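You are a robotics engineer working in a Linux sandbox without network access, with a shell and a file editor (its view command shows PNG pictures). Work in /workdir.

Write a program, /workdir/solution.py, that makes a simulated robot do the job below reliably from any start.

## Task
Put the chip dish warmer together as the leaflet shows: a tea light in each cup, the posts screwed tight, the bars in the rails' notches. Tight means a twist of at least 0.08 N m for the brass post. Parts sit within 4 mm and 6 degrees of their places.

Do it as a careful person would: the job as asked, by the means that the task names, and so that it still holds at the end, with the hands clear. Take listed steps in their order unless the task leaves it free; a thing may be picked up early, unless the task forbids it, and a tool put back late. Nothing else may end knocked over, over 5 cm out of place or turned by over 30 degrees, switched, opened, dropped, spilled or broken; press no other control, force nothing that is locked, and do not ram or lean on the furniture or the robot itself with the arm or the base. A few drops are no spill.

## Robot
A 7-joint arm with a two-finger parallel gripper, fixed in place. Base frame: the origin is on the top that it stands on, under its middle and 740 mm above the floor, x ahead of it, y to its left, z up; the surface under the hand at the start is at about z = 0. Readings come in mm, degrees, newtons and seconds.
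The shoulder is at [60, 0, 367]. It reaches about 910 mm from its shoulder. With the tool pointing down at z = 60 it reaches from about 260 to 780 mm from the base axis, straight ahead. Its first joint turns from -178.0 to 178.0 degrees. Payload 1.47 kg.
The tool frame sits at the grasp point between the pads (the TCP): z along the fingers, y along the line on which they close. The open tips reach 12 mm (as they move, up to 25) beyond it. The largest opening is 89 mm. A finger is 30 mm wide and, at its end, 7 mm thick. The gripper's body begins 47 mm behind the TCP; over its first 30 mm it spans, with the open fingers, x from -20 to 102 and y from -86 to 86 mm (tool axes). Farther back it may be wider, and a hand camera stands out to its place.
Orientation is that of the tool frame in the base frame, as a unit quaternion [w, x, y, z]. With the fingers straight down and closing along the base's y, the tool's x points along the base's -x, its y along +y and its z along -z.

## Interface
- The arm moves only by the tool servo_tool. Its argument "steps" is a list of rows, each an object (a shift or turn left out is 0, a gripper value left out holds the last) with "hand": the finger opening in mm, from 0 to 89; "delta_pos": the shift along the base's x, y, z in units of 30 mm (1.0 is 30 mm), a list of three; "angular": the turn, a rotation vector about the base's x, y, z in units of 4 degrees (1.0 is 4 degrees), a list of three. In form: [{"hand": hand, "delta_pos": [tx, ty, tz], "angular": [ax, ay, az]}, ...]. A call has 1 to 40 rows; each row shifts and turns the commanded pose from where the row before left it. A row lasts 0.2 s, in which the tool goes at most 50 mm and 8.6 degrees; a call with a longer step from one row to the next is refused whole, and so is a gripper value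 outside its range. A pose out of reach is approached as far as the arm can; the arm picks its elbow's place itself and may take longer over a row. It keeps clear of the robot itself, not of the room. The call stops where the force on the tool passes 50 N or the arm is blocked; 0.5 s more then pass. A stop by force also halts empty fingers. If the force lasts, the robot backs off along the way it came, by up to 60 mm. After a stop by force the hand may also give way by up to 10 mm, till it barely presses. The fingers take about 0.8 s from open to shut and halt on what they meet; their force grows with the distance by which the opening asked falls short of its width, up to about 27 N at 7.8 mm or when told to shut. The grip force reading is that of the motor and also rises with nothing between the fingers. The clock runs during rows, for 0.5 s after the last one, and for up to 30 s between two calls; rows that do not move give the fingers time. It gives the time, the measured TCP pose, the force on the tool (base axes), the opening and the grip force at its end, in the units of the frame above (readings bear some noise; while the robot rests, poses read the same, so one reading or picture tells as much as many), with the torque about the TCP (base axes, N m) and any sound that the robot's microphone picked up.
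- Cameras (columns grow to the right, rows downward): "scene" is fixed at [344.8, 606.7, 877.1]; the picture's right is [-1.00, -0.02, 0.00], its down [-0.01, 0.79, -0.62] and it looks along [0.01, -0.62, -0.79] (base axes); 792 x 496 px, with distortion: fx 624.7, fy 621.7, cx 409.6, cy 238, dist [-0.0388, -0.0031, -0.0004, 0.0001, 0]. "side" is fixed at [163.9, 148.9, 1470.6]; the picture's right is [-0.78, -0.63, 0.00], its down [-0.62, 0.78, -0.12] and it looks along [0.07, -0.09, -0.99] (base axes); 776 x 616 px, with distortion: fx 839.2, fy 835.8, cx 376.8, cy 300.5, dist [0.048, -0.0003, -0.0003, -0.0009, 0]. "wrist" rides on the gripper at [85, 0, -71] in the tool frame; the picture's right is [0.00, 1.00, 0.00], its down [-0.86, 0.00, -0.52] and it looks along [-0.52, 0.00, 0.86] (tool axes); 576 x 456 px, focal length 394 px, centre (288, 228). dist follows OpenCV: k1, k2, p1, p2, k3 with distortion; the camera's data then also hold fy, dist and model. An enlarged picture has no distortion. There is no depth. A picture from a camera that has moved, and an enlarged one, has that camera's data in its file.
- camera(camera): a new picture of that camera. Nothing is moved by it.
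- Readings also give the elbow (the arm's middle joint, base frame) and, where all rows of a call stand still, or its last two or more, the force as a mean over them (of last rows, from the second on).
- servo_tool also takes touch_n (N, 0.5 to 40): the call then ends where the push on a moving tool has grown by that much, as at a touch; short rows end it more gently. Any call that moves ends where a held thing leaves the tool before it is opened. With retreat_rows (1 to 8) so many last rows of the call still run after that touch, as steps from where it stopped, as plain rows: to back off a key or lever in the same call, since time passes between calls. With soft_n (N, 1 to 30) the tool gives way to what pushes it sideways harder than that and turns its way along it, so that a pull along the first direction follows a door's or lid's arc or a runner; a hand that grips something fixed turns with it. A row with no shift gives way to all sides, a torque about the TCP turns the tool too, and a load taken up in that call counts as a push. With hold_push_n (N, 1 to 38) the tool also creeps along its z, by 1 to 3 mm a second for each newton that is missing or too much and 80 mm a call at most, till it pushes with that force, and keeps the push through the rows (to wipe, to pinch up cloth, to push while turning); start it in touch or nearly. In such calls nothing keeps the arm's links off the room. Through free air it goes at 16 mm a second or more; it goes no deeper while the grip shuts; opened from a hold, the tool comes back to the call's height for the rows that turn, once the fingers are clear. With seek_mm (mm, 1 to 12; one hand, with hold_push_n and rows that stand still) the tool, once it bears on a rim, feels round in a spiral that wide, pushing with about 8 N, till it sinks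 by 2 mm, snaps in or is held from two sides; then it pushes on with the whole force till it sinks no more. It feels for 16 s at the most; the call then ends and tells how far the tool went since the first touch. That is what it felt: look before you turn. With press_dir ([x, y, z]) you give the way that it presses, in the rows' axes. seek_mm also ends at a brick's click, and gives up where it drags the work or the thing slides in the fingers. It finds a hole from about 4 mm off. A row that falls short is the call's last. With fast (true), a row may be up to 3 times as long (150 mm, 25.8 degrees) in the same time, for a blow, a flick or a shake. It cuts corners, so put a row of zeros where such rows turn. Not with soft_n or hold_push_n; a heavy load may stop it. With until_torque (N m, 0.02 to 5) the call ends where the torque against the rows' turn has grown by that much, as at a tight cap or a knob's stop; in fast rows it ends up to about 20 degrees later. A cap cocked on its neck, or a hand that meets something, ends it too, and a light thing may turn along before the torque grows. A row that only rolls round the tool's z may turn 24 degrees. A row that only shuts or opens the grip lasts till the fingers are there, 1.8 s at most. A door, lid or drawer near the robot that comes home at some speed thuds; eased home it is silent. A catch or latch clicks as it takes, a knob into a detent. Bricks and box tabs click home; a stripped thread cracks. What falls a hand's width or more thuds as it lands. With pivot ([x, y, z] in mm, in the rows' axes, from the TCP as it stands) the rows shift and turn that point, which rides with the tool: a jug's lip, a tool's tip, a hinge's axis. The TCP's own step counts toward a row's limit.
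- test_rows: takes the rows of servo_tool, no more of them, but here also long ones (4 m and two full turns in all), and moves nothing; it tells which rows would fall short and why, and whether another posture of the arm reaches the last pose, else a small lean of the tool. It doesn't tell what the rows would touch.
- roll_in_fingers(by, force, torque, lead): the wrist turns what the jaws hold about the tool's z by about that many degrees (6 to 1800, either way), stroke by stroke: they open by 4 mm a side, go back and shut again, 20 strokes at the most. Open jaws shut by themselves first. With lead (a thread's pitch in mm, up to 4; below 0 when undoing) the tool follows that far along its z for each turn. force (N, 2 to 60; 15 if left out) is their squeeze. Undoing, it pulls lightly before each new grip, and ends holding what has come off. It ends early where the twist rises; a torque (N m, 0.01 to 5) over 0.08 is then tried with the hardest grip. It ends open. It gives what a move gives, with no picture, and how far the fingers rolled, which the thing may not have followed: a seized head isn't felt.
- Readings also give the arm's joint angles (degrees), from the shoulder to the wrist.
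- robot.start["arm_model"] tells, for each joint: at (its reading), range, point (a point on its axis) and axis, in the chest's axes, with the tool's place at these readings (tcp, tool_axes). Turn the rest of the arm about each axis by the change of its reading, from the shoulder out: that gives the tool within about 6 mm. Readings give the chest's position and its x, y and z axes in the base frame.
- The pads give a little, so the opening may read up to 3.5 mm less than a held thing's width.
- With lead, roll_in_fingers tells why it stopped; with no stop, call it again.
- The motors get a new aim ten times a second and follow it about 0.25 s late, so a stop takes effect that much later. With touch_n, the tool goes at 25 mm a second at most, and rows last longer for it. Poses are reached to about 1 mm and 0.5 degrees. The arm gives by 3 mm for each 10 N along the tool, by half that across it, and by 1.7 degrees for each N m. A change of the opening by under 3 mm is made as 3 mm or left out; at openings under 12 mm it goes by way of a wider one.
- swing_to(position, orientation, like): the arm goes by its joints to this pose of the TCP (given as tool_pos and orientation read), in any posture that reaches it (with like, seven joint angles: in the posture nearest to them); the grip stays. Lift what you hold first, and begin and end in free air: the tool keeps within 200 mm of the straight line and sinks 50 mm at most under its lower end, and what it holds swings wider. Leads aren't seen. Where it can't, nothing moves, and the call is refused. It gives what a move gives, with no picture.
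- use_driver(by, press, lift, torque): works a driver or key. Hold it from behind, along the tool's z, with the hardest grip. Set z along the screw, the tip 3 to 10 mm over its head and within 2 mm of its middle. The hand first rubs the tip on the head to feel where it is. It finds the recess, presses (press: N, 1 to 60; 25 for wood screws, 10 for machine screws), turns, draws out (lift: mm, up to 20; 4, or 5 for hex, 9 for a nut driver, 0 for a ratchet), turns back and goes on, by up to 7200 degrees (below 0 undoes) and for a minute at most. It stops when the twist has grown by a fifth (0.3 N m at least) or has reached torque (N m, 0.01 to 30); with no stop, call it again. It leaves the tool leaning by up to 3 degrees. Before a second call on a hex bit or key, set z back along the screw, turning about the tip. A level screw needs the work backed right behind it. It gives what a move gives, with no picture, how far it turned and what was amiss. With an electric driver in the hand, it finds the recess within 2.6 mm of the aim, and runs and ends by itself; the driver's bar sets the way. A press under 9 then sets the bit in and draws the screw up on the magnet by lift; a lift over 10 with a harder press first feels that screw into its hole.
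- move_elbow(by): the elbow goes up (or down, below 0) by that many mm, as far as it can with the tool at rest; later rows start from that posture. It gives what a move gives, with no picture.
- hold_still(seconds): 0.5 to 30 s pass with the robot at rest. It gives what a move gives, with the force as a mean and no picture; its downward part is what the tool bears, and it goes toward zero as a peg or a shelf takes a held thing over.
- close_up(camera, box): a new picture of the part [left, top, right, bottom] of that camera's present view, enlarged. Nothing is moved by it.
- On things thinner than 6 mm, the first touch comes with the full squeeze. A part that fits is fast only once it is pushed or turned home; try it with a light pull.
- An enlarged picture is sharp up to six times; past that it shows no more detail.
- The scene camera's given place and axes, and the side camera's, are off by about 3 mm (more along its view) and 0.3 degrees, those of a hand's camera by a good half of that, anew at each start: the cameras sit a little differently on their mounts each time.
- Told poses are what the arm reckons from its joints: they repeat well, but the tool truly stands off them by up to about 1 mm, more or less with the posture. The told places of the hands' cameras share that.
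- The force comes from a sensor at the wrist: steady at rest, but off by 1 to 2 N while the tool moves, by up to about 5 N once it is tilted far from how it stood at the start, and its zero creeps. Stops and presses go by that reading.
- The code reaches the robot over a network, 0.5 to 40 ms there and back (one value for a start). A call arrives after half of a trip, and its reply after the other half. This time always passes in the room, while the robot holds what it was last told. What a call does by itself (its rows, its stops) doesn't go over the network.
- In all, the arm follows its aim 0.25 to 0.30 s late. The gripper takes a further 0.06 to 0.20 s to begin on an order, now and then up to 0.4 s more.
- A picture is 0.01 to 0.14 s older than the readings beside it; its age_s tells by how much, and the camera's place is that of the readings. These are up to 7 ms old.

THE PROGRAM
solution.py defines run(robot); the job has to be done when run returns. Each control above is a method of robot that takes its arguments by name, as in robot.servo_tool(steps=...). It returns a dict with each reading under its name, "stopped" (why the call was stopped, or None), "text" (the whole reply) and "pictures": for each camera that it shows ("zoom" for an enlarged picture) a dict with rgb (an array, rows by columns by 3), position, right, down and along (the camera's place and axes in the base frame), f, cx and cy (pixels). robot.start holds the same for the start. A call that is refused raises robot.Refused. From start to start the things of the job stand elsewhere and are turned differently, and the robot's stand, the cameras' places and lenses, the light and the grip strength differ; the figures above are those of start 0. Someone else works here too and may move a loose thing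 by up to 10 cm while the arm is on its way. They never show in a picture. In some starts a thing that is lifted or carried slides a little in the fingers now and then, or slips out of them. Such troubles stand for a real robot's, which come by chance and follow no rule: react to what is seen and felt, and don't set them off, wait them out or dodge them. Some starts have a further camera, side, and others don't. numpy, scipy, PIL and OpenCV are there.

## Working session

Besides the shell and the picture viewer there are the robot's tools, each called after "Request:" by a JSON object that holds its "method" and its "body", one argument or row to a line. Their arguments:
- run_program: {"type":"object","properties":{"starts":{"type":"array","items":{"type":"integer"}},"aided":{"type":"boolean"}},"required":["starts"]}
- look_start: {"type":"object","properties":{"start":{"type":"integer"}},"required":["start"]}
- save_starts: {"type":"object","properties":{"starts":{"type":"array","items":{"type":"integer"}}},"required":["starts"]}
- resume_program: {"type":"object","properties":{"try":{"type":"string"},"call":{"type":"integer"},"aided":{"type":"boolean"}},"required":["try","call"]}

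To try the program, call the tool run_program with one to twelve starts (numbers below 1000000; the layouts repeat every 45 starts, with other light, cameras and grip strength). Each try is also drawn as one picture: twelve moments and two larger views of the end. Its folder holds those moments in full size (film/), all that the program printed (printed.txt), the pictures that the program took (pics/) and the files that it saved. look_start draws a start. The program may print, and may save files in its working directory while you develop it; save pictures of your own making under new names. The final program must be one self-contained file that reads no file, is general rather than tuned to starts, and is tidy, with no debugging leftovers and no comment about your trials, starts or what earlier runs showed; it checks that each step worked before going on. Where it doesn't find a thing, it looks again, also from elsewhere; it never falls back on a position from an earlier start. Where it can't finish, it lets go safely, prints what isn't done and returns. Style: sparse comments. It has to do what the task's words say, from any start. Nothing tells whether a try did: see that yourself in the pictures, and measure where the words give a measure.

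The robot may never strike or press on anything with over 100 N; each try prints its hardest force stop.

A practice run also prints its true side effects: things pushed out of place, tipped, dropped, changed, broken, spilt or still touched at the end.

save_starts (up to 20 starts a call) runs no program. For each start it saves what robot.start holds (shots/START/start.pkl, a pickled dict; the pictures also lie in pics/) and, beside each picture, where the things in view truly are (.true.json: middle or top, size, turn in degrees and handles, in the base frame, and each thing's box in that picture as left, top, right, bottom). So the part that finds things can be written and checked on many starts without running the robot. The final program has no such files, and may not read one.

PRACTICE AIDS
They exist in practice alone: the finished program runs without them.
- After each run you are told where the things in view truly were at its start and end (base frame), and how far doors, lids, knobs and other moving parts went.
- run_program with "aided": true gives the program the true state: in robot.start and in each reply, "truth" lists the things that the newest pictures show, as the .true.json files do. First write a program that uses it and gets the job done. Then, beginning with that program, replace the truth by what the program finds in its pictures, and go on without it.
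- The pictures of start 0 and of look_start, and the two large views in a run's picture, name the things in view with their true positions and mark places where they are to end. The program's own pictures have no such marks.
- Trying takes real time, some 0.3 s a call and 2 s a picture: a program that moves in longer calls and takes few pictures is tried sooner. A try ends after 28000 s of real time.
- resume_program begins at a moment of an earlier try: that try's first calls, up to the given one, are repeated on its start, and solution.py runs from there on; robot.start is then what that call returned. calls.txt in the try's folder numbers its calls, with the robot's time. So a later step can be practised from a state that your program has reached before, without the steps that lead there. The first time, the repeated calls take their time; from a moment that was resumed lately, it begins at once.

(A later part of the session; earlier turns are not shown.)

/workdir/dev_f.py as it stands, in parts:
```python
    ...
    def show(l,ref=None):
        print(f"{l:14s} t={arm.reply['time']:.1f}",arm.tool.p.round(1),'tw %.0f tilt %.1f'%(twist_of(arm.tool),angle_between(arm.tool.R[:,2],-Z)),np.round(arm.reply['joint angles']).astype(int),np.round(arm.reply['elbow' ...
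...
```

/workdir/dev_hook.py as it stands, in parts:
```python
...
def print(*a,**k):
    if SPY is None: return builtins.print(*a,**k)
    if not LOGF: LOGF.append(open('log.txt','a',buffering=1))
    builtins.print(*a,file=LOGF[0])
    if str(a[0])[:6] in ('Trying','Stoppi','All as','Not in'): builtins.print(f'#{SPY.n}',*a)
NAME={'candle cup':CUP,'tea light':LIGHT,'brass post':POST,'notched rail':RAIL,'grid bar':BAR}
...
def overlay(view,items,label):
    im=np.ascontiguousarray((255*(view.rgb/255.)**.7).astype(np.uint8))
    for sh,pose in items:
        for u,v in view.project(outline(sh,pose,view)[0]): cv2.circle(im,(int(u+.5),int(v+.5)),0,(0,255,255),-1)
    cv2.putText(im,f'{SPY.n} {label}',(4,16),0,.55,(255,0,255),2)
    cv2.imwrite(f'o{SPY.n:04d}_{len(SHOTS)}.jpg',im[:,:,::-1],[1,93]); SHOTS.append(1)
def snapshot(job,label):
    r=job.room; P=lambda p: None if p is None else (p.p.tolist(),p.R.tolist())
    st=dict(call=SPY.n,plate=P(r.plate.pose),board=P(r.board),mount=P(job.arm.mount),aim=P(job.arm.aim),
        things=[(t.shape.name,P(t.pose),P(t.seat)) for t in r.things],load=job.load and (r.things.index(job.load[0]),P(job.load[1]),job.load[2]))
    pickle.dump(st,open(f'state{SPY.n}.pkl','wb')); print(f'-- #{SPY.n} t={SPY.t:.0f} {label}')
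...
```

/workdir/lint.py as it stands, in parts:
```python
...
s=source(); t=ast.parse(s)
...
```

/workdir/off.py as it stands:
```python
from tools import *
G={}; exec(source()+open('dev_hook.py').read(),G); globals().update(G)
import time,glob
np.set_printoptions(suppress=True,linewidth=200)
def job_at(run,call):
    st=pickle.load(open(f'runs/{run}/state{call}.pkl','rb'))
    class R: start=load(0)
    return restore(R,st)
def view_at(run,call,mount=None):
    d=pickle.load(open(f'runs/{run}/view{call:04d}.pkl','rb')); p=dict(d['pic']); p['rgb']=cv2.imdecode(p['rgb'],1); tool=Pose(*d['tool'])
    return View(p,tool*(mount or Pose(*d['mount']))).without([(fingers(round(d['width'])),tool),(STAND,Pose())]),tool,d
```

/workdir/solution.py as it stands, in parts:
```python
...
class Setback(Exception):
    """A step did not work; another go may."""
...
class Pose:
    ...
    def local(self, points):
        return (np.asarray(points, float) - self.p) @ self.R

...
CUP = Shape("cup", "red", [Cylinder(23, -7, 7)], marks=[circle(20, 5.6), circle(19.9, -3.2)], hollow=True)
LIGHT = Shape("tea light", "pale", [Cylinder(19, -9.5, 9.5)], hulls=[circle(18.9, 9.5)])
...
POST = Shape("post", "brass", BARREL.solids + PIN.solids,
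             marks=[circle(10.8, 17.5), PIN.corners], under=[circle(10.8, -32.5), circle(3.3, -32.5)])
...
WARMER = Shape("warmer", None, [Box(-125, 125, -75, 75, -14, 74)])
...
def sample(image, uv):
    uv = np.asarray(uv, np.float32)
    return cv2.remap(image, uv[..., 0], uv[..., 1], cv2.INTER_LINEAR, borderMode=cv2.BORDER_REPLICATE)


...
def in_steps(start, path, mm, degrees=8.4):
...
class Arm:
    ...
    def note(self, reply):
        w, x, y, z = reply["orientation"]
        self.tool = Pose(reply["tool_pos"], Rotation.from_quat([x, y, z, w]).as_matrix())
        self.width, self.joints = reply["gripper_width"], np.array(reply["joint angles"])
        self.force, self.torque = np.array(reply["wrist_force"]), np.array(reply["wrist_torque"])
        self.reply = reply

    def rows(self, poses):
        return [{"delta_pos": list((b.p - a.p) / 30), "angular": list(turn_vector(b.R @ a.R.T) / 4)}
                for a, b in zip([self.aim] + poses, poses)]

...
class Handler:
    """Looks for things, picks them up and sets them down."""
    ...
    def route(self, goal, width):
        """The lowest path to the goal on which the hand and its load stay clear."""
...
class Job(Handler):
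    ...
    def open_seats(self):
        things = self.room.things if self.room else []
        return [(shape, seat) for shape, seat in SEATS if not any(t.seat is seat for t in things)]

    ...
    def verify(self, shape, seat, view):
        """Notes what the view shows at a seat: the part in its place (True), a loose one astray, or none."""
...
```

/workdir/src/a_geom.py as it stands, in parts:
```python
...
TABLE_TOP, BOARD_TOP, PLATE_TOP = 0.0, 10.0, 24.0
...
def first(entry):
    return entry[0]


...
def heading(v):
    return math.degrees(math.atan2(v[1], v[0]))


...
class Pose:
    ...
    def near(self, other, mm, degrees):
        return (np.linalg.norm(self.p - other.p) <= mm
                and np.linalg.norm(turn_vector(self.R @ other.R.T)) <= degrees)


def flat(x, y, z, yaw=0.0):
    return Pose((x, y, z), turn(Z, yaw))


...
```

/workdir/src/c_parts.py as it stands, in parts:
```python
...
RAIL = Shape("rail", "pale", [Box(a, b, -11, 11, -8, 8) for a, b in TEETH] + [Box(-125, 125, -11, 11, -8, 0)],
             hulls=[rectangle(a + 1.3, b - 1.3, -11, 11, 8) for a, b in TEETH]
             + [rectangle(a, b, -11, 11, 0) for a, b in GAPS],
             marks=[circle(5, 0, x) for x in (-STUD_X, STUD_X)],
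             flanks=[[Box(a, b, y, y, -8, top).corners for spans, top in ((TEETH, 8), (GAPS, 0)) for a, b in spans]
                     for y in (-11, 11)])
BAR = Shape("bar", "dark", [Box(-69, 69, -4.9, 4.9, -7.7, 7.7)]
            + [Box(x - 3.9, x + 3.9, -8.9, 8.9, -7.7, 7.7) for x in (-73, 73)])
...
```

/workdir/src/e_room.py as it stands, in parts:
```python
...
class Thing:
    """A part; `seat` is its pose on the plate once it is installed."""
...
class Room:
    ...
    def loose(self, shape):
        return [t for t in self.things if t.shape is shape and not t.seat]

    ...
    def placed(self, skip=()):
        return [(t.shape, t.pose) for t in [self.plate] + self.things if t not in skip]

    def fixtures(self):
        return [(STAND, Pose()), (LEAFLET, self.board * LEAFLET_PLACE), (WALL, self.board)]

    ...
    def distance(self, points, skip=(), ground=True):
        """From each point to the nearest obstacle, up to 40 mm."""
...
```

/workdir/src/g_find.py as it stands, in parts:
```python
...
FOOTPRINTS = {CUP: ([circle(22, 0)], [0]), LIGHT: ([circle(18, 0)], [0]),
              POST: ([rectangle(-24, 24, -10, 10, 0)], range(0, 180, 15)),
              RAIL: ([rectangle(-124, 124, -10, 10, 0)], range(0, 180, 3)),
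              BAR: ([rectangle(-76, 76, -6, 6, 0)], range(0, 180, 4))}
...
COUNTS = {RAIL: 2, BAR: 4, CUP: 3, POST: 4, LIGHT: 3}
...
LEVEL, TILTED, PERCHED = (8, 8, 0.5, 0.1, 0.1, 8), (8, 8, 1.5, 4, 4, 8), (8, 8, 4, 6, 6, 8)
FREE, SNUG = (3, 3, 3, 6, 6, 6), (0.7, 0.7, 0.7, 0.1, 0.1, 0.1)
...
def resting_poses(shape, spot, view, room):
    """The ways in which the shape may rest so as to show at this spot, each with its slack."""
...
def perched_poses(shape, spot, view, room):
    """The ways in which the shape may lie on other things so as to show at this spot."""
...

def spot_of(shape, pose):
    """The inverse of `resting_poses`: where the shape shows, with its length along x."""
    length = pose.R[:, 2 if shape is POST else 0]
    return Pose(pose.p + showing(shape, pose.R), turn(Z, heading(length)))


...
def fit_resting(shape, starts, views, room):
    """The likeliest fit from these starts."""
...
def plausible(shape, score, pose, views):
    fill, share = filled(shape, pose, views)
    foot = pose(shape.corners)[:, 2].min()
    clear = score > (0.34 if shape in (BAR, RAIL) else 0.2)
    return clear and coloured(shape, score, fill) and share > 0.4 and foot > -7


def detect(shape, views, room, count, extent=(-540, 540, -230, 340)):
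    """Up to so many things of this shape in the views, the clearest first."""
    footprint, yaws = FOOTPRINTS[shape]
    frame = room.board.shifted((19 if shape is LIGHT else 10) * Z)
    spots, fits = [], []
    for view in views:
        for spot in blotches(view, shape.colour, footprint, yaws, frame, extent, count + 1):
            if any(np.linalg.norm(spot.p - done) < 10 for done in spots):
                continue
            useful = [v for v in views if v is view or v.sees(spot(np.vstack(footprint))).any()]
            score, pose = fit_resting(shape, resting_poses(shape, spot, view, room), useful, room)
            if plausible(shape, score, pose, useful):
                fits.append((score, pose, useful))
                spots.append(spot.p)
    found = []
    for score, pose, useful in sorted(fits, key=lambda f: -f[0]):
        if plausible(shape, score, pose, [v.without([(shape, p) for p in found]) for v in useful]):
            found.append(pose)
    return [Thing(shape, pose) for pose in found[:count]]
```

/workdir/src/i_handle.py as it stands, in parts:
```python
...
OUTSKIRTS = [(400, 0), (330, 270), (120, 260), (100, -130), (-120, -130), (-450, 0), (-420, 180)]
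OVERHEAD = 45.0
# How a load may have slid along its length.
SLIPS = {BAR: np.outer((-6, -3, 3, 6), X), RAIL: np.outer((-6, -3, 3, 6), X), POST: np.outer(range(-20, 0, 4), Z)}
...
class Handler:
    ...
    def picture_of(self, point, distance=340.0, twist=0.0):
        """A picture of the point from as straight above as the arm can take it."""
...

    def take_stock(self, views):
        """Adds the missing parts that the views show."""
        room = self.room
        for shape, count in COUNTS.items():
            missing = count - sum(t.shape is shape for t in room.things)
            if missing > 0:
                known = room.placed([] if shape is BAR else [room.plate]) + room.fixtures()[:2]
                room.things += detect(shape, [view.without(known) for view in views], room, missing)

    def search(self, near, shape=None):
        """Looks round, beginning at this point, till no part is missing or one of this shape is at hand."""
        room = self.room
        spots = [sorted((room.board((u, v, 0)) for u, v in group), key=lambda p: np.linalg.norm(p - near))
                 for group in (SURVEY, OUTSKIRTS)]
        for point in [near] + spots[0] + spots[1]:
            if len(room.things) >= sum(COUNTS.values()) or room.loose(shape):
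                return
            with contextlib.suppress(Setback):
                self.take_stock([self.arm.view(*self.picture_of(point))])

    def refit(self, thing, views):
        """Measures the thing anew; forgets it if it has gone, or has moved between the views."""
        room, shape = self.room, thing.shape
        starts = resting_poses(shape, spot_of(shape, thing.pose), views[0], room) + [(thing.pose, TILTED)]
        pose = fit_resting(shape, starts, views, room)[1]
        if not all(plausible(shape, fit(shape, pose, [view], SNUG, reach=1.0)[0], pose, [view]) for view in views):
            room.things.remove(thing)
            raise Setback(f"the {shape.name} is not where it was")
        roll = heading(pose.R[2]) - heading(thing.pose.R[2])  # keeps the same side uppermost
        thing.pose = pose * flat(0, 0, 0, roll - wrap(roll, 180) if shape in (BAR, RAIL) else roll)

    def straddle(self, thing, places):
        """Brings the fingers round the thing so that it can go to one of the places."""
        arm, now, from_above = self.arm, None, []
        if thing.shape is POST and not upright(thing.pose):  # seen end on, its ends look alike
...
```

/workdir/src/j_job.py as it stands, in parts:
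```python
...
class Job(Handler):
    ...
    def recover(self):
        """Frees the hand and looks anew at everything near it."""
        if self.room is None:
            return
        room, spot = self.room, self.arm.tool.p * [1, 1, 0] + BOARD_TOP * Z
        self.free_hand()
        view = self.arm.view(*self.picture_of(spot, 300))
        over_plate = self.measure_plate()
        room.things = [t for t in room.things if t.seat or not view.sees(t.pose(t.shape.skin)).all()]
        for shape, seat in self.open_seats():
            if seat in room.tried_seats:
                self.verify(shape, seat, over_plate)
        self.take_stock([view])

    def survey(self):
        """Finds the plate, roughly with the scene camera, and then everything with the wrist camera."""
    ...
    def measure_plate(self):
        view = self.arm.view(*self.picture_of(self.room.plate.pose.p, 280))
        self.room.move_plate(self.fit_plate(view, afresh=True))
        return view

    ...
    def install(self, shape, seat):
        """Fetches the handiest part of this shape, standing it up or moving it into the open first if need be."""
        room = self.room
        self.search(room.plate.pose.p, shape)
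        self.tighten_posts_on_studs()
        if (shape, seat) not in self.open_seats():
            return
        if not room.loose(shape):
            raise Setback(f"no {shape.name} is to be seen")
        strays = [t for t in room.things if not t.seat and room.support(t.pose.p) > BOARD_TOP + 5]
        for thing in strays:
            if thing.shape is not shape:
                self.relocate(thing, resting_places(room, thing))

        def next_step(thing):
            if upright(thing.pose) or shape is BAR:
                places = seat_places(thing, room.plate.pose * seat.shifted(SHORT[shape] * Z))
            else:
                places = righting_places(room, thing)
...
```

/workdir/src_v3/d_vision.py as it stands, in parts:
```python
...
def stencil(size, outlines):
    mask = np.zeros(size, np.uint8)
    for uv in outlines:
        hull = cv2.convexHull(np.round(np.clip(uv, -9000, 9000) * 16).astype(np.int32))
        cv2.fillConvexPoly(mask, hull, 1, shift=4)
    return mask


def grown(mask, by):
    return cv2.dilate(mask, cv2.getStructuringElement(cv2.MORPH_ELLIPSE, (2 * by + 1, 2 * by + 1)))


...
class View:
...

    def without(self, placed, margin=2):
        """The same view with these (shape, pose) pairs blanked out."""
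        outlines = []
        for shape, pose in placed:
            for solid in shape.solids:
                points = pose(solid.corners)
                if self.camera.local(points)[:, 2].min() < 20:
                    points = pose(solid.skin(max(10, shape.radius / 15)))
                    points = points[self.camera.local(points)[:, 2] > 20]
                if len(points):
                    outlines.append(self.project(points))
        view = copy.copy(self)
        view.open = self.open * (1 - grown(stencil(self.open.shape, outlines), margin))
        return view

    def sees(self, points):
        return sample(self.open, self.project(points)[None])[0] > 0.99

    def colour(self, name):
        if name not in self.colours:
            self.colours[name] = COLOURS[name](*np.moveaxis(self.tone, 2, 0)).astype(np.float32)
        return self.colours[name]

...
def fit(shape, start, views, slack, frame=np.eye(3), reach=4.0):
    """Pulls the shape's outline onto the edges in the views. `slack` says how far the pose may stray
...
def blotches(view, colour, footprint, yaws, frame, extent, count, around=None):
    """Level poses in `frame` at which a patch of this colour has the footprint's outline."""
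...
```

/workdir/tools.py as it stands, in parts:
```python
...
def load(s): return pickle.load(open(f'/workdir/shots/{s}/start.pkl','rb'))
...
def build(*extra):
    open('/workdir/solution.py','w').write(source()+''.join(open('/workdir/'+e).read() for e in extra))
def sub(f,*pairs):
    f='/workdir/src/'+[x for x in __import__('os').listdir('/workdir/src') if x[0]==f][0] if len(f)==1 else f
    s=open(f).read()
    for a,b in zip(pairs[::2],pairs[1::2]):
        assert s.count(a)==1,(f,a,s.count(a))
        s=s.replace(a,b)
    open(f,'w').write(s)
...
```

```bash
cd /workdir && python3 - <<'E'
from tools import *
sub('d','''    def without(self, placed, margin=2):
        """The same view with these (shape, pose) pairs blanked out."""
        outlines = []
''','''    def covered(self, placed):
        """The pixels in which these (shape, pose) pairs show."""
        outlines = []
''','''        view = copy.copy(self)
        view.open = self.open * (1 - grown(stencil(self.open.shape, outlines), margin))
        return view
''','''        return stencil(self.open.shape, outlines)

    def without(self, placed, margin=2):
        view = copy.copy(self)
        view.open = self.open * (1 - grown(self.covered(placed), margin))
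        return view

    def discounting(self, placed, colour):
        """The same view with this colour faded where the things that are placed account for it."""
        known = np.zeros(self.open.shape, bool)
        for shape, pose in sorted(placed, key=lambda pair: pair[1].p[2]):
            known[self.covered([(shape, pose)]) > 0] = shape.colour == colour
        view = copy.copy(self)
        view.colours = {colour: np.where(known, np.float32(0.2), 1) * self.colour(colour)}
        return view
''')
sub('g','''def detect(shape, views, room, count, extent=(-540, 540, -230, 340)):
    """Up to so many things of this shape in the views, the clearest first."""
''','''def detect_perched(shape, views, room, near):
    """The clearest thing of this shape that lies on other things near this point, as a list."""
    fits = []
    for view in views:
        rest = view.discounting(room.placed(), shape.colour)
        for z in (45, 70, 98):
            for spot in blotches(rest, shape.colour, *FOOTPRINTS[shape], flat(*near[:2], z), (-190, 190) * 2, 2):
                starts = perched_poses(shape, spot, view, room)
                fits += [fit_resting(shape, starts, views, room)] if starts else []
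    for score, pose in sorted(fits, key=first, reverse=True):
        if room.distance(pose.p[None])[0] > -3 and plausible(shape, score, pose, views):
            return [Thing(shape, pose)]
    return []


def detect(shape, views, room, count):
    """Up to so many things of this shape in the views, the clearest first."""
''','''frame, extent, count + 1):''','''frame, (-540, 540, -230, 340), count + 1):''',
'''    clear = score > (0.34 if shape in (BAR, RAIL) else 0.2)
''','''    clear = score > (0.34 if shape in (BAR, RAIL) and pose.p[2] < PLATE_TOP else 0.22 if shape in (BAR, RAIL) else 0.2)
''')
sub('i','''    def take_stock(self, views):
        """Adds the missing parts that the views show."""
        room = self.room
        for shape, count in COUNTS.items():
            missing = count - sum(t.shape is shape for t in room.things)
            if missing > 0:
                known = room.placed([] if shape is BAR else [room.plate]) + room.fixtures()[:2]
                room.things += detect(shape, [view.without(known) for view in views], room, missing)

''','''    def missing(self):
        return collections.Counter(COUNTS) - collections.Counter(t.shape for t in self.room.things)

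    def take_stock(self, views):
        """Adds the missing parts that the views show."""
        room = self.room
        for shape, count in self.missing().items():
            known = room.placed([] if shape is BAR else [room.plate]) + room.fixtures()[:2]
            room.things += detect(shape, [view.without(known) for view in views], room, count)

    def views_round(self, point):
        return [self.arm.view(*self.picture_of(point + self.room.board.R @ by, 320)) for by in SIDES]

    def take_stock_of_fallen(self, views, near):
        """Adds missing parts, also those that have fallen onto others."""
        self.take_stock(views)
        for shape in self.missing():
            self.room.things += detect_perched(shape, views, self.room, near)

''','''            if len(room.things) >= sum(COUNTS.values()) or room.loose(shape):
''','''            if not self.missing() or room.loose(shape):
''','''OVERHEAD = 45.0
''','''SIDES = [(-60, -25, 0), (60, -25, 0), (0, 55, 0)]
OVERHEAD = 45.0
''','''        starts = resting_poses(shape, spot_of(shape, thing.pose), views[0], room) + [(thing.pose, TILTED)]
        pose = fit_resting(shape, starts, views, room)[1]
        if not all(plausible(shape, fit(shape, pose, [view], SNUG, reach=1.0)[0], pose, [view]) for view in views):
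            room.things.remove(thing)
            raise''','''        room.things.remove(thing)
        spot = spot_of(shape, thing.pose)
        starts = resting_poses(shape, spot, views[0], room) + [(thing.pose, TILTED)]
        if perched(thing, room):
            starts += perched_poses(shape, spot, views[0], room) + [(thing.pose, PERCHED)]
        pose = fit_resting(shape, starts, views, room)[1]
        if not all(plausible(shape, fit(shape, pose, [view], SNUG, reach=1.0)[0], pose, [view]) for view in views):
            raise''','''else roll)

''','''else roll)
        room.things.append(thing)

''')
sub('g','''def spot_of(shape, pose):
''','''def perched(thing, room):
    """Whether the thing is so close to another that it may lie on it."""
    return room.distance(thing.pose(thing.shape.skin), [thing], ground=False).min() < 3


def spot_of(shape, pose):
''')
sub('j','''        view = self.arm.view(*self.picture_of(spot, 300))
        over_plate = self.measure_plate()
        room.things = [t for t in room.things if t.seat or not view.sees(t.pose(t.shape.skin)).all()]
''','''        views = self.views_round(spot)
        over_plate = self.measure_plate()
        room.things = [t for t in room.things if t.seat or sum(v.sees(t.pose(t.shape.skin)).all() for v in views) < 2]
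''','''        self.take_stock([view])

    def survey''','''        self.take_stock_of_fallen(views, spot)

    def survey''','''        self.search(room.plate.pose.p, shape)
''','''        if not room.loose(shape):
            self.take_stock_of_fallen(self.views_round(room.plate.pose.p), room.plate.pose.p)
            self.search(room.plate.pose.p, shape)
''')
E
python3 lint.py
cat > t40.py <<'E'
from off import *
from builtins import print
run='057_start173'
for call in (416,457,475):
    job=job_at(run,call); room=job.room
    vs=[view_at(run,c)[0] for c in sorted(int(f[-8:-4]) for f in glob.glob(f'runs/{run}/view04*.pkl')) if call-4<=c<=call]
    t0=time.time()
    print(len(vs),[(t.pose.p.round(1),round(heading(t.pose.R[:,0]))) for t in detect_perched(BAR,vs,room,room.plate.pose.p)],time.time()-t0)
E
python3 t40.py
```

```text
2 [(array([ 216.4, -200.6,   97.7]), 139)] 2.799070119857788
2 [(array([ 216.3, -200.8,   98.1]), 139)] 3.1238269805908203
2 [(array([ 216.1, -200.8,   98.1]), 139)] 2.9779953956604004
```

```bash
cd /workdir && python3 - <<'E'
from tools import *
sub('j','''        self.take_stock_of_fallen(views, spot)

    def survey''','''        self.take_stock_of_fallen(views, spot)
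        for shape, seat in self.open_seats():  # one may have fallen right into a seat
            gaps = [np.linalg.norm(t.pose.p - room.plate.pose(seat.p)) for t in room.loose(shape)]
            if shape is not POST and min(gaps, default=math.inf) < 4:
                self.verify(shape, seat, over_plate)

    def survey''')
E
cat > dev_drop.py <<'E'

import random
PLAN={}; SEEN=collections.Counter(); ARMED=[]
_ins=Job.insert
def _insert(s,seat,places):
    sh=s.load.thing.shape; SEEN[sh]+=1
    if not PLAN:
        random.seed(int(sum(s.room.things[-1].pose.p*1000)))
        PLAN.update({CUP:[random.choice((2,3))],LIGHT:[random.choice((1,2,3))],POST:[random.choice((1,2,3,4))],RAIL:[random.choice((1,2))],BAR:random.sample((1,2,3,4,5),2)})
    ARMED[:]=[1]*(SEEN[sh] in PLAN[sh] and sh.name in KINDS)
    return _ins(s,seat,places)
Job.insert=_insert
KINDS=('cup','tea light','post','rail','bar')
_tr=Handler.travel
def _travel(s,goal,hand=None,onward=(),rolling=False):
    if ARMED and s.load:
        ARMED.clear(); a=s.arm; path=s.route(goal,a.width)
        poses=in_steps(a.aim,path,49) if path else []
        ks=[k for k,p in enumerate(poses) if WARMER.distance(s.room.plate.pose.local(p.p)*[1,1,0])<15]
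        if ks and len(poses)<38:
            k=random.choice(ks[:4]); poses=(poses+poses[-1:]*2)[:k+2]; rows=a.rows(poses); rows[max(k-1,0)]['hand']=float(s.load.width+12)
            a.note(s.robot.servo_tool(steps=rows)); a.aim=a.tool
            print(f'  #{SPY.n} DROP',s.load.thing.shape.name,s.room.plate.pose.local(poses[k].p).round())
            raise Setback('drop')
    return _tr(s,goal,hand,onward,rolling)
Handler.travel=_travel
_tsf=Handler.take_stock_of_fallen
def _fallen(s,views,near):
    calls=[d['call'] for d in INDEX[-4:]]; snapshot(s,'before fallen'); import os; os.rename(f'state{SPY.n}.pkl',f'fallen{SPY.n}.pkl'); pickle.dump((calls,near),open(f'near{SPY.n}.pkl','wb'))
    t0=_time.process_time(); _tsf(s,views,near); r=s.room
    T={(t['name'],tuple(t['centre'])):t for d in INDEX[-4:] for t in d['truth'] or [] if t['name'] in NAME}
    for t in T.values():
        sh=NAME[t['name']]; e=min([np.linalg.norm(x.pose.p-t['centre']) for x in r.things if x.shape is sh],default=99)
        seated=any(x.seat and x.shape is sh and np.linalg.norm(x.pose.p-t['centre'])<4 for x in r.things)
        if not seated and (e>3 or WARMER.distance(r.plate.pose.local(t['centre'])*[1,1,0])<40 and t['centre'][2]>24):
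            print(f'  #{SPY.n}','MISS' if e>8 else 'FOUND',sh.name,r.plate.pose.local(t['centre']).round(),'tilt',t['tilt'],f'e {e:.1f} cpu {_time.process_time()-t0:.0f}')
    for x in r.things:
        if not x.seat and any(v.sees(x.pose.p[None])[0] for v in views) and min([np.linalg.norm(x.pose.p-t['centre']) for t in T.values() if NAME[t['name']] is x.shape],default=99)>8: print(f'  #{SPY.n} GHOST',x.shape.name,r.plate.pose.local(x.pose.p).round())
    for v in views: overlay(v,[(x.shape,x.pose) for x in r.things if not x.seat],'fallen')
Handler.take_stock_of_fallen=_fallen
_pr=print
def print(*a,**k):
    if SPY is not None and str(a[0])[:6]=='Trying': return _pr(' '+a[0][:90])
    _pr(*a,**k)
E
python3 -c "from tools import *; build('dev_hook.py','dev_drop.py')" && python3 -m py_compile solution.py && python3 lint.py
```

```text
(no output)
```

Request:
{"method": "run_program", "body": {
  "starts": [126,129,130,134,137,139,146,136,172,158],
  "aided": true
}}

```text
start 126: the program ran to its end; ended at 783 s after 440 calls; force stops 0; side effects: none; picture: runs/058_start126/film.png
truly, at the start (base frame, mm): candle cup middle [578.0, 149.0, 17.0], turned 34.0 degrees; tea light middle [666.0, 84.0, 16.0], turned 36.0 degrees; candle cup middle [564.0, -8.0, 17.0], turned -166.0 degrees; tea light middle [380.0, 48.0, 20.0], turned 15.0 degrees; candle cup middle [376.0, -167.0, 17.0], turned -123.0 degrees; tea light middle [594.0, 62.0, 20.0], turned 95.0 degrees; notched rail middle [168.0, -380.0, 18.0], turned -135.0 degrees; notched rail middle [122.0, -334.0, 18.0], turned -135.0 degrees; grid bar middle [99.0, -191.0, 18.0], turned -135.0 degrees; grid bar middle [59.0, -231.0, 18.0], turned -135.0 degrees; grid bar middle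 [20.0, -270.0, 18.0], turned -135.0 degrees; grid bar middle [-20.0, -310.0, 18.0], turned -135.0 degrees; brass post middle [468.0, 236.0, 21.0], turned -17.0 degrees; brass post middle [423.0, 138.0, 21.0], turned -91.0 degrees; brass post middle [342.0, 148.0, 21.0], turned -47.0 degrees; brass post middle [392.0, 212.0, 21.0], turned 1.0 degrees
truly, at the end (base frame, mm): candle cup middle [273.0, -164.0, 31.0], turned -18.0 degrees; tea light middle [324.0, -56.0, 38.0], turned 76.0 degrees; candle cup middle [298.0, -109.0, 31.0], turned -126.0 degrees; tea light middle [298.0, -109.0, 38.0], turned -18.0 degrees; candle cup middle [324.0, -55.0, 31.0], turned -63.0 degrees; tea light middle [245.0, -108.0, 43.0], turned 59.0 degrees; notched rail middle [268.0, -233.0, 35.0], turned -125.0 degrees; notched rail middle [350.0, -135.0, 82.0], turned -115.0 degrees; grid bar middle [99.0, -191.0, 18.0], turned -135.0 degrees; grid bar middle [60.0, -230.0, 18.0], turned -135.0 degrees; grid bar middle [20.0, -270.0, 18.0], turned -135.0 degrees; grid bar middle [-19.0, -310.0, 18.0], turned -135.0 degrees; brass post middle [395.0, -36.0, 57.0], turned -13.0 degrees; brass post middle [304.0, -232.0, 57.0], turned -72.0 degrees; brass post middle [202.0, -185.0, 57.0], turned -103.0 degrees; brass post middle [293.0, 11.0, 57.0], turned -16.0 degrees
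#439 Stopping: too many setbacks.
#440 Not installed: 1 x rail, 4 x bar.

start 129: the program ran to its end; ended at 1418 s after 761 calls; force stops 1, the hardest at 50 N; side effects: none; picture: runs/058_start129/film.png
truly, at the start (base frame, mm): candle cup middle [657.0, 86.0, 16.0], turned 56.0 degrees; tea light middle [545.0, 77.0, 20.0], turned 45.0 degrees; candle cup middle [564.0, -18.0, 17.0], turned -50.0 degrees; tea light middle [471.0, 112.0, 20.0], turned -177.0 degrees; candle cup middle [485.0, -61.0, 17.0], turned 165.0 degrees; tea light middle [387.0, 59.0, 20.0], turned -82.0 degrees; notched rail middle [125.0, -467.0, 18.0], turned 72.0 degrees; notched rail middle [122.0, -334.0, 18.0], turned -135.0 degrees; grid bar middle [99.0, -191.0, 18.0], turned -135.0 degrees; grid bar middle [59.0, -231.0, 18.0], turned -135.0 degrees; grid bar middle [20.0, -270.0, 18.0], turned -135.0 degrees; grid bar middle [-20.0, -310.0, 18.0], turned -135.0 degrees; brass post middle [385.0, 254.0, 14.0], turned -155.0 degrees; brass post middle [377.0, 190.0, 21.0], turned -148.0 degrees; brass post middle [307.0, 89.0, 21.0], turned -141.0 degrees; brass post middle [301.0, 176.0, 11.0], turned 120.0 degrees
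truly, at the end (base frame, mm): candle cup middle [325.0, -56.0, 31.0], turned 110.0 degrees; tea light middle [299.0, -111.0, 38.0], turned -37.0 degrees; candle cup middle [273.0, -164.0, 31.0], turned -86.0 degrees; tea light middle [274.0, -165.0, 38.0], turned 121.0 degrees; candle cup middle [299.0, -111.0, 31.0], turned -171.0 degrees; tea light middle [324.0, -56.0, 38.0], turned -83.0 degrees; notched rail middle [348.0, -133.0, 82.0], turned 64.0 degrees; notched rail middle [248.0, -87.0, 82.0], turned 64.0 degrees; grid bar middle [308.0, -87.0, 90.0], turned -114.0 degrees; grid bar middle [246.0, -168.0, 93.0], turned -118.0 degrees; grid bar middle [436.0, 72.0, 18.0], turned -75.0 degrees; grid bar middle [288.0, -133.0, 90.0], turned -115.0 degrees; brass post middle [201.0, -183.0, 57.0], turned -78.0 degrees; brass post middle [295.0, 11.0, 57.0], turned -10.0 degrees; brass post middle [396.0, -37.0, 57.0], turned -32.0 degrees; brass post middle [302.0, -232.0, 57.0], turned -5.0 degrees
#760 Stopping: too many setbacks.
#761 Not installed: 2 x bar.

start 130: the program ran to its end; ended at 1038 s after 559 calls; force stops 0; side effects: none; picture: runs/058_start130/film.png
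truly, at the start (base frame, mm): candle cup middle [554.0, -9.0, 17.0], turned -123.0 degrees; tea light middle [523.0, 142.0, 20.0], turned -135.0 degrees; candle cup middle [561.0, 189.0, 14.0], turned 62.0 degrees; tea light middle [360.0, 67.0, 20.0], turned -37.0 degrees; candle cup middle [418.0, -125.0, 17.0], turned -53.0 degrees; tea light middle [410.0, 28.0, 20.0], turned -135.0 degrees; notched rail middle [168.0, -380.0, 18.0], turned -135.0 degrees; notched rail middle [122.0, -334.0, 18.0], turned -135.0 degrees; grid bar middle [99.0, -191.0, 18.0], turned -135.0 degrees; grid bar middle [59.0, -231.0, 18.0], turned -135.0 degrees; grid bar middle [20.0, -270.0, 18.0], turned -135.0 degrees; grid bar middle [-20.0, -310.0, 18.0], turned -135.0 degrees; brass post middle [488.0, 245.0, 21.0], turned -33.0 degrees; brass post middle [401.0, 185.0, 21.0], turned -97.0 degrees; brass post middle [395.0, 130.0, 21.0], turned -143.0 degrees; brass post middle [281.0, 144.0, 12.0], turned 33.0 degrees
truly, at the end (base frame, mm): candle cup middle [271.0, -160.0, 31.0], turned -167.0 degrees; tea light middle [325.0, -54.0, 44.0], turned -165.0 degrees; candle cup middle [327.0, -54.0, 31.0], turned 82.0 degrees; tea light middle [299.0, -108.0, 38.0], turned -42.0 degrees; candle cup middle [299.0, -108.0, 31.0], turned -7.0 degrees; tea light middle [270.0, -159.0, 38.0], turned 178.0 degrees; notched rail middle [250.0, -83.0, 82.0], turned 62.0 degrees; notched rail middle [382.0, -143.0, 59.0], turned -100.0 degrees; grid bar middle [192.0, -112.0, 26.0], turned 162.0 degrees; grid bar middle [146.0, -159.0, 18.0], turned -6.0 degrees; grid bar middle [292.0, -135.0, 66.0], turned -120.0 degrees; grid bar middle [227.0, -228.0, 18.0], turned -123.0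 degrees; brass post middle [300.0, 14.0, 57.0], turned 160.0 degrees; brass post middle [399.0, -38.0, 57.0], turned -69.0 degrees; brass post middle [298.0, -229.0, 57.0], turned 108.0 degrees; brass post middle [199.0, -177.0, 57.0], turned 57.0 degrees
#558 Stopping: too many setbacks.
#559 Not installed: 4 x bar.

start 134: the program ran to its end; ended at 862 s after 477 calls; force stops 0; side effects: none; picture: runs/058_start134/film.png
truly, at the start (base frame, mm): candle cup middle [608.0, 82.0, 17.0], turned -50.0 degrees; tea light middle [590.0, 4.0, 20.0], turned -137.0 degrees; candle cup middle [543.0, 199.0, 16.0], turned 131.0 degrees; tea light middle [525.0, 120.0, 20.0], turned -23.0 degrees; candle cup middle [296.0, -253.0, 17.0], turned 75.0 degrees; tea light middle [476.0, 162.0, 20.0], turned 165.0 degrees; notched rail middle [168.0, -380.0, 18.0], turned -135.0 degrees; notched rail middle [122.0, -334.0, 18.0], turned -135.0 degrees; grid bar middle [99.0, -191.0, 18.0], turned -135.0 degrees; grid bar middle [59.0, -231.0, 18.0], turned -135.0 degrees; grid bar middle [20.0, -270.0, 18.0], turned -135.0 degrees; grid bar middle [-20.0, -310.0, 18.0], turned -135.0 degrees; brass post middle [393.0, 268.0, 11.0], turned -172.0 degrees; brass post middle [390.0, 183.0, 21.0], turned 44.0 degrees; brass post middle [316.0, 202.0, 11.0], turned 96.0 degrees; brass post middle [308.0, 128.0, 21.0], turned -32.0 degrees
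truly, at the end (base frame, mm): candle cup middle [297.0, -114.0, 31.0], turned -75.0 degrees; tea light middle [270.0, -167.0, 38.0], turned -170.0 degrees; candle cup middle [324.0, -58.0, 31.0], turned 135.0 degrees; tea light middle [324.0, -58.0, 38.0], turned -26.0 degrees; candle cup middle [270.0, -167.0, 31.0], turned 110.0 degrees; tea light middle [297.0, -114.0, 38.0], turned 163.0 degrees; notched rail middle [348.0, -136.0, 82.0], turned -116.0 degrees; notched rail middle [367.0, -207.0, 18.0], turned -122.0 degrees; grid bar middle [99.0, -191.0, 18.0], turned -135.0 degrees; grid bar middle [60.0, -231.0, 18.0], turned -135.0 degrees; grid bar middle [20.0, -270.0, 18.0], turned -135.0 degrees; grid bar middle [-19.0, -310.0, 18.0], turned -135.0 degrees; brass post middle [294.0, 9.0, 57.0], turned 142.0 degrees; brass post middle [395.0, -40.0, 57.0], turned 9.0 degrees; brass post middle [200.0, -186.0, 57.0], turned 5.0 degrees; brass post middle [301.0, -235.0, 57.0], turned -67.0 degrees
#476 Stopping: too many setbacks.
#477 Not installed: 1 x rail, 4 x bar.

start 137: the program ran to its end; ended at 1260 s after 720 calls; force stops 0; side effects: none; picture: runs/058_start137/film.png
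truly, at the start (base frame, mm): candle cup middle [603.0, 66.0, 17.0], turned 48.0 degrees; tea light middle [542.0, 185.0, 20.0], turned -124.0 degrees; candle cup middle [562.0, 5.0, 17.0], turned -109.0 degrees; tea light middle [443.0, 117.0, 20.0], turned 61.0 degrees; candle cup middle [402.0, -137.0, 17.0], turned 179.0 degrees; tea light middle [410.0, 28.0, 20.0], turned -135.0 degrees; notched rail middle [168.0, -380.0, 18.0], turned -135.0 degrees; notched rail middle [122.0, -334.0, 18.0], turned -135.0 degrees; grid bar middle [99.0, -191.0, 18.0], turned -135.0 degrees; grid bar middle [59.0, -231.0, 18.0], turned -135.0 degrees; grid bar middle [20.0, -270.0, 18.0], turned -135.0 degrees; grid bar middle [-20.0, -310.0, 18.0], turned -135.0 degrees; brass post middle [535.0, 300.0, 11.0], turned 70.0 degrees; brass post middle [361.0, 237.0, 11.0], turned 175.0 degrees; brass post middle [353.0, 170.0, 21.0], turned 85.0 degrees; brass post middle [265.0, 159.0, 11.0], turned -149.0 degrees
truly, at the end (base frame, mm): candle cup middle [325.0, -60.0, 31.0], turned 61.0 degrees; tea light middle [324.0, -60.0, 38.0], turned -156.0 degrees; candle cup middle [272.0, -168.0, 31.0], turned -153.0 degrees; tea light middle [272.0, -168.0, 38.0], turned 11.0 degrees; candle cup middle [298.0, -114.0, 31.0], turned -123.0 degrees; tea light middle [298.0, -113.0, 38.0], turned 162.0 degrees; notched rail middle [349.0, -137.0, 82.0], turned -116.0 degrees; notched rail middle [249.0, -89.0, 82.0], turned 64.0 degrees; grid bar middle [266.0, -180.0, 90.0], turned -116.0 degrees; grid bar middle [310.0, -91.0, 90.0], turned -116.0 degrees; grid bar middle [282.0, -219.0, 94.0], turned -110.0 degrees; grid bar middle [290.0, -137.0, 90.0], turned -116.0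 degrees; brass post middle [396.0, -41.0, 57.0], turned 35.0 degrees; brass post middle [295.0, 8.0, 57.0], turned 130.0 degrees; brass post middle [302.0, -236.0, 57.0], turned -37.0 degrees; brass post middle [201.0, -187.0, 57.0], turned 150.0 degrees
#719 Stopping: too many setbacks.
#720 Not installed: 1 x bar.

start 139: the program ran to its end; ended at 946 s after 480 calls; force stops 0; side effects: none; picture: runs/058_start139/film.png
truly, at the start (base frame, mm): candle cup middle [629.0, 49.0, 17.0], turned 104.0 degrees; tea light middle [566.0, -18.0, 20.0], turned 54.0 degrees; candle cup middle [508.0, 39.0, 17.0], turned -63.0 degrees; tea light middle [554.0, 175.0, 20.0], turned -18.0 degrees; candle cup middle [496.0, -64.0, 17.0], turned 130.0 degrees; tea light middle [549.0, 90.0, 20.0], turned 142.0 degrees; notched rail middle [95.0, -437.0, 18.0], turned -132.0 degrees; notched rail middle [122.0, -334.0, 18.0], turned -135.0 degrees; grid bar middle [99.0, -191.0, 18.0], turned -135.0 degrees; grid bar middle [59.0, -231.0, 18.0], turned -135.0 degrees; grid bar middle [20.0, -270.0, 18.0], turned -135.0 degrees; grid bar middle [-20.0, -310.0, 18.0], turned -135.0 degrees; brass post middle [365.0, 251.0, 11.0], turned 14.0 degrees; brass post middle [385.0, 164.0, 21.0], turned -152.0 degrees; brass post middle [296.0, 178.0, 11.0], turned 56.0 degrees; brass post middle [341.0, 200.0, 11.0], turned 148.0 degrees
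truly, at the end (base frame, mm): candle cup middle [271.0, -164.0, 31.0], turned 71.0 degrees; tea light middle [324.0, -56.0, 38.0], turned 76.0 degrees; candle cup middle [325.0, -56.0, 31.0], turned -25.0 degrees; tea light middle [271.0, -165.0, 38.0], turned -63.0 degrees; candle cup middle [299.0, -112.0, 31.0], turned 153.0 degrees; tea light middle [299.0, -112.0, 38.0], turned 114.0 degrees; notched rail middle [348.0, -136.0, 82.0], turned -117.0 degrees; notched rail middle [272.0, -39.0, 77.0], turned -117.0 degrees; grid bar middle [100.0, -191.0, 18.0], turned -135.0 degrees; grid bar middle [60.0, -231.0, 18.0], turned -135.0 degrees; grid bar middle [20.0, -270.0, 18.0], turned -135.0 degrees; grid bar middle [-19.0, -310.0, 18.0], turned -135.0 degrees; brass post middle [296.0, 11.0, 57.0], turned 160.0 degrees; brass post middle [396.0, -39.0, 57.0], turned -32.0 degrees; brass post middle [301.0, -232.0, 57.0], turned 54.0 degrees; brass post middle [200.0, -183.0, 57.0], turned 64.0 degrees
#479 Stopping: too many setbacks.
#480 Not installed: 1 x rail, 4 x bar.

start 146: the program ran to its end; ended at 918 s after 505 calls; force stops 0; side effects: none; picture: runs/058_start146/film.png
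truly, at the start (base frame, mm): candle cup middle [621.0, 60.0, 17.0], turned 98.0 degrees; tea light middle [553.0, 123.0, 20.0], turned 50.0 degrees; candle cup middle [510.0, 193.0, 17.0], turned -8.0 degrees; tea light middle [444.0, 112.0, 20.0], turned 28.0 degrees; candle cup middle [456.0, -70.0, 17.0], turned 30.0 degrees; tea light middle [386.0, 20.0, 20.0], turned -59.0 degrees; notched rail middle [168.0, -380.0, 18.0], turned -135.0 degrees; notched rail middle [122.0, -334.0, 18.0], turned -135.0 degrees; grid bar middle [99.0, -191.0, 18.0], turned -135.0 degrees; grid bar middle [59.0, -231.0, 18.0], turned -135.0 degrees; grid bar middle [20.0, -270.0, 18.0], turned -135.0 degrees; grid bar middle [-20.0, -310.0, 18.0], turned -135.0 degrees; brass post middle [397.0, 307.0, 11.0], turned -46.0 degrees; brass post middle [318.0, 176.0, 13.0], turned -149.0 degrees; brass post middle [327.0, 132.0, 21.0], turned -134.0 degrees; brass post middle [372.0, 195.0, 21.0], turned -94.0 degrees
truly, at the end (base frame, mm): candle cup middle [297.0, -112.0, 31.0], turned 26.0 degrees; tea light middle [272.0, -165.0, 38.0], turned 3.0 degrees; candle cup middle [322.0, -57.0, 31.0], turned -55.0 degrees; tea light middle [297.0, -111.0, 38.0], turned -2.0 degrees; candle cup middle [272.0, -165.0, 31.0], turned 5.0 degrees; tea light middle [321.0, -58.0, 38.0], turned -81.0 degrees; notched rail middle [168.0, -380.0, 18.0], turned -135.0 degrees; notched rail middle [123.0, -334.0, 18.0], turned -135.0 degrees; grid bar middle [99.0, -191.0, 18.0], turned -135.0 degrees; grid bar middle [60.0, -230.0, 18.0], turned -135.0 degrees; grid bar middle [20.0, -270.0, 18.0], turned -135.0 degrees; grid bar middle [-19.0, -310.0, 18.0], turned -135.0 degrees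; brass post middle [395.0, -38.0, 57.0], turned -76.0 degrees; brass post middle [302.0, -233.0, 57.0], turned 122.0 degrees; brass post middle [294.0, 10.0, 57.0], turned -5.0 degrees; brass post middle [353.0, -281.0, 26.0], turned -24.0 degrees
#504 Stopping: too many setbacks.
#505 Not installed: 1 x post, 2 x rail, 4 x bar.

start 136: the program ran to its end; ended at 830 s after 453 calls; force stops 0; side effects: none; picture: runs/058_start136/film.png
truly, at the start (base frame, mm): candle cup middle [603.0, 59.0, 17.0], turned 80.0 degrees; tea light middle [516.0, 156.0, 18.0], turned -169.0 degrees; candle cup middle [509.0, -37.0, 17.0], turned 135.0 degrees; tea light middle [554.0, -3.0, 20.0], turned 46.0 degrees; candle cup middle [414.0, -112.0, 17.0], turned 71.0 degrees; tea light middle [481.0, 81.0, 20.0], turned 119.0 degrees; notched rail middle [132.0, -415.0, 18.0], turned -135.0 degrees; notched rail middle [87.0, -370.0, 18.0], turned -135.0 degrees; grid bar middle [64.0, -226.0, 18.0], turned -135.0 degrees; grid bar middle [24.0, -266.0, 18.0], turned -135.0 degrees; grid bar middle [-15.0, -305.0, 18.0], turned -135.0 degrees; grid bar middle [-55.0, -345.0, 18.0], turned -135.0 degrees; brass post middle [389.0, 279.0, 11.0], turned 156.0 degrees; brass post middle [316.0, 89.0, 21.0], turned 75.0 degrees; brass post middle [309.0, 195.0, 11.0], turned -23.0 degrees; brass post middle [271.0, 154.0, 11.0], turned -98.0 degrees
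truly, at the end (base frame, mm): candle cup middle [299.0, -93.0, 31.0], turned 90.0 degrees; tea light middle [299.0, -93.0, 38.0], turned 88.0 degrees; candle cup middle [264.0, -141.0, 31.0], turned 51.0 degrees; tea light middle [229.0, -189.0, 38.0], turned 4.0 degrees; candle cup middle [230.0, -190.0, 31.0], turned 32.0 degrees; tea light middle [264.0, -142.0, 38.0], turned 69.0 degrees; notched rail middle [216.0, -250.0, 32.0], turned -143.0 degrees; notched rail middle [310.0, -174.0, 82.0], turned -125.0 degrees; grid bar middle [64.0, -226.0, 18.0], turned -135.0 degrees; grid bar middle [24.0, -266.0, 18.0], turned -135.0 degrees; grid bar middle [-15.0, -306.0, 18.0], turned -135.0 degrees; grid bar middle [-55.0, -345.0, 18.0], turned -135.0 degrees; brass post middle [372.0, -85.0, 57.0], turned 152.0 degrees; brass post middle [249.0, -263.0, 57.0], turned -36.0 degrees; brass post middle [280.0, -21.0, 57.0], turned -41.0 degrees; brass post middle [157.0, -199.0, 57.0], turned 126.0 degrees
#452 Stopping: too many setbacks.
#453 Not installed: 1 x rail, 4 x bar.

start 172: the program ran to its end; ended at 898 s after 504 calls; force stops 0; side effects: none; picture: runs/058_start172/film.png
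truly, at the start (base frame, mm): candle cup middle [578.0, 4.0, 17.0], turned -129.0 degrees; tea light middle [464.0, 156.0, 20.0], turned -35.0 degrees; candle cup middle [478.0, 3.0, 17.0], turned 21.0 degrees; tea light middle [431.0, 50.0, 20.0], turned -135.0 degrees; candle cup middle [393.0, -127.0, 17.0], turned -66.0 degrees; tea light middle [371.0, 10.0, 20.0], turned -104.0 degrees; notched rail middle [132.0, -415.0, 18.0], turned -135.0 degrees; notched rail middle [87.0, -370.0, 18.0], turned -135.0 degrees; grid bar middle [64.0, -226.0, 18.0], turned -135.0 degrees; grid bar middle [24.0, -266.0, 18.0], turned -135.0 degrees; grid bar middle [-15.0, -305.0, 18.0], turned -135.0 degrees; grid bar middle [-55.0, -345.0, 18.0], turned -135.0 degrees; brass post middle [394.0, 186.0, 21.0], turned 95.0 degrees; brass post middle [324.0, 173.0, 18.0], turned 168.0 degrees; brass post middle [290.0, 19.0, 21.0], turned -166.0 degrees; brass post middle [285.0, 148.0, 14.0], turned -141.0 degrees
truly, at the end (base frame, mm): candle cup middle [226.0, -195.0, 31.0], turned -173.0 degrees; tea light middle [261.0, -147.0, 38.0], turned -80.0 degrees; candle cup middle [296.0, -97.0, 31.0], turned -127.0 degrees; tea light middle [295.0, -97.0, 38.0], turned 179.0 degrees; candle cup middle [261.0, -147.0, 31.0], turned -112.0 degrees; tea light middle [226.0, -194.0, 38.0], turned -156.0 degrees; notched rail middle [238.0, -235.0, 34.0], turned -133.0 degrees; notched rail middle [307.0, -180.0, 82.0], turned -125.0 degrees; grid bar middle [64.0, -226.0, 18.0], turned -135.0 degrees; grid bar middle [24.0, -266.0, 18.0], turned -135.0 degrees; grid bar middle [-15.0, -306.0, 18.0], turned -135.0 degrees; grid bar middle [-55.0, -345.0, 18.0], turned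 -135.0 degrees; brass post middle [245.0, -268.0, 57.0], turned 5.0 degrees; brass post middle [278.0, -27.0, 57.0], turned 24.0 degrees; brass post middle [369.0, -91.0, 57.0], turned 137.0 degrees; brass post middle [154.0, -203.0, 57.0], turned -96.0 degrees
#502 Stopping: too many setbacks.
#503 Not installed: 1 x rail, 4 x bar.

start 158: the program ran to its end; ended at 1081 s after 486 calls; force stops 0; side effects: none; picture: runs/058_start158/film.png
truly, at the start (base frame, mm): candle cup middle [311.0, 500.0, 17.0], turned 174.0 degrees; tea light middle [237.0, 525.0, 18.0], turned 100.0 degrees; candle cup middle [369.0, 398.0, 17.0], turned -102.0 degrees; tea light middle [415.0, 492.0, 20.0], turned 22.0 degrees; candle cup middle [279.0, 290.0, 17.0], turned -77.0 degrees; tea light middle [222.0, 354.0, 20.0], turned 85.0 degrees; notched rail middle [410.0, -106.0, 18.0], turned 91.0 degrees; notched rail middle [323.0, -150.0, 18.0], turned -90.0 degrees; grid bar middle [205.0, -65.0, 18.0], turned -90.0 degrees; grid bar middle [205.0, -121.0, 18.0], turned -90.0 degrees; grid bar middle [205.0, -177.0, 18.0], turned -90.0 degrees; grid bar middle [205.0, -233.0, 18.0], turned -90.0 degrees; brass post middle [180.0, 511.0, 21.0], turned -104.0 degrees; brass post middle [146.0, 365.0, 21.0], turned 68.0 degrees; brass post middle [127.0, 405.0, 21.0], turned -113.0 degrees; brass post middle [86.0, 345.0, 11.0], turned 102.0 degrees
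truly, at the end (base frame, mm): candle cup middle [311.0, 70.0, 31.0], turned 123.0 degrees; tea light middle [271.0, 183.0, 38.0], turned 120.0 degrees; candle cup middle [291.0, 126.0, 31.0], turned -92.0 degrees; tea light middle [291.0, 125.0, 38.0], turned -38.0 degrees; candle cup middle [271.0, 183.0, 31.0], turned -106.0 degrees; tea light middle [310.0, 70.0, 38.0], turned 42.0 degrees; notched rail middle [345.0, 145.0, 82.0], turned -71.0 degrees; notched rail middle [338.0, -9.0, 21.0], turned 25.0 degrees; grid bar middle [205.0, -75.0, 18.0], turned -98.0 degrees; grid bar middle [205.0, -121.0, 18.0], turned -90.0 degrees; grid bar middle [205.0, -177.0, 18.0], turned -90.0 degrees; grid bar middle [205.0, -233.0, 18.0], turned -90.0 degrees; brass post middle [379.0, 43.0, 57.0], turned 37.0 degrees; brass post middle [309.0, 247.0, 57.0], turned -164.0 degrees; brass post middle [203.0, 211.0, 57.0], turned 20.0 degrees; brass post middle [273.0, 7.0, 57.0], turned -4.0 degrees
#485 Stopping: too many setbacks.
#486 Not installed: 1 x rail, 4 x bar.
```

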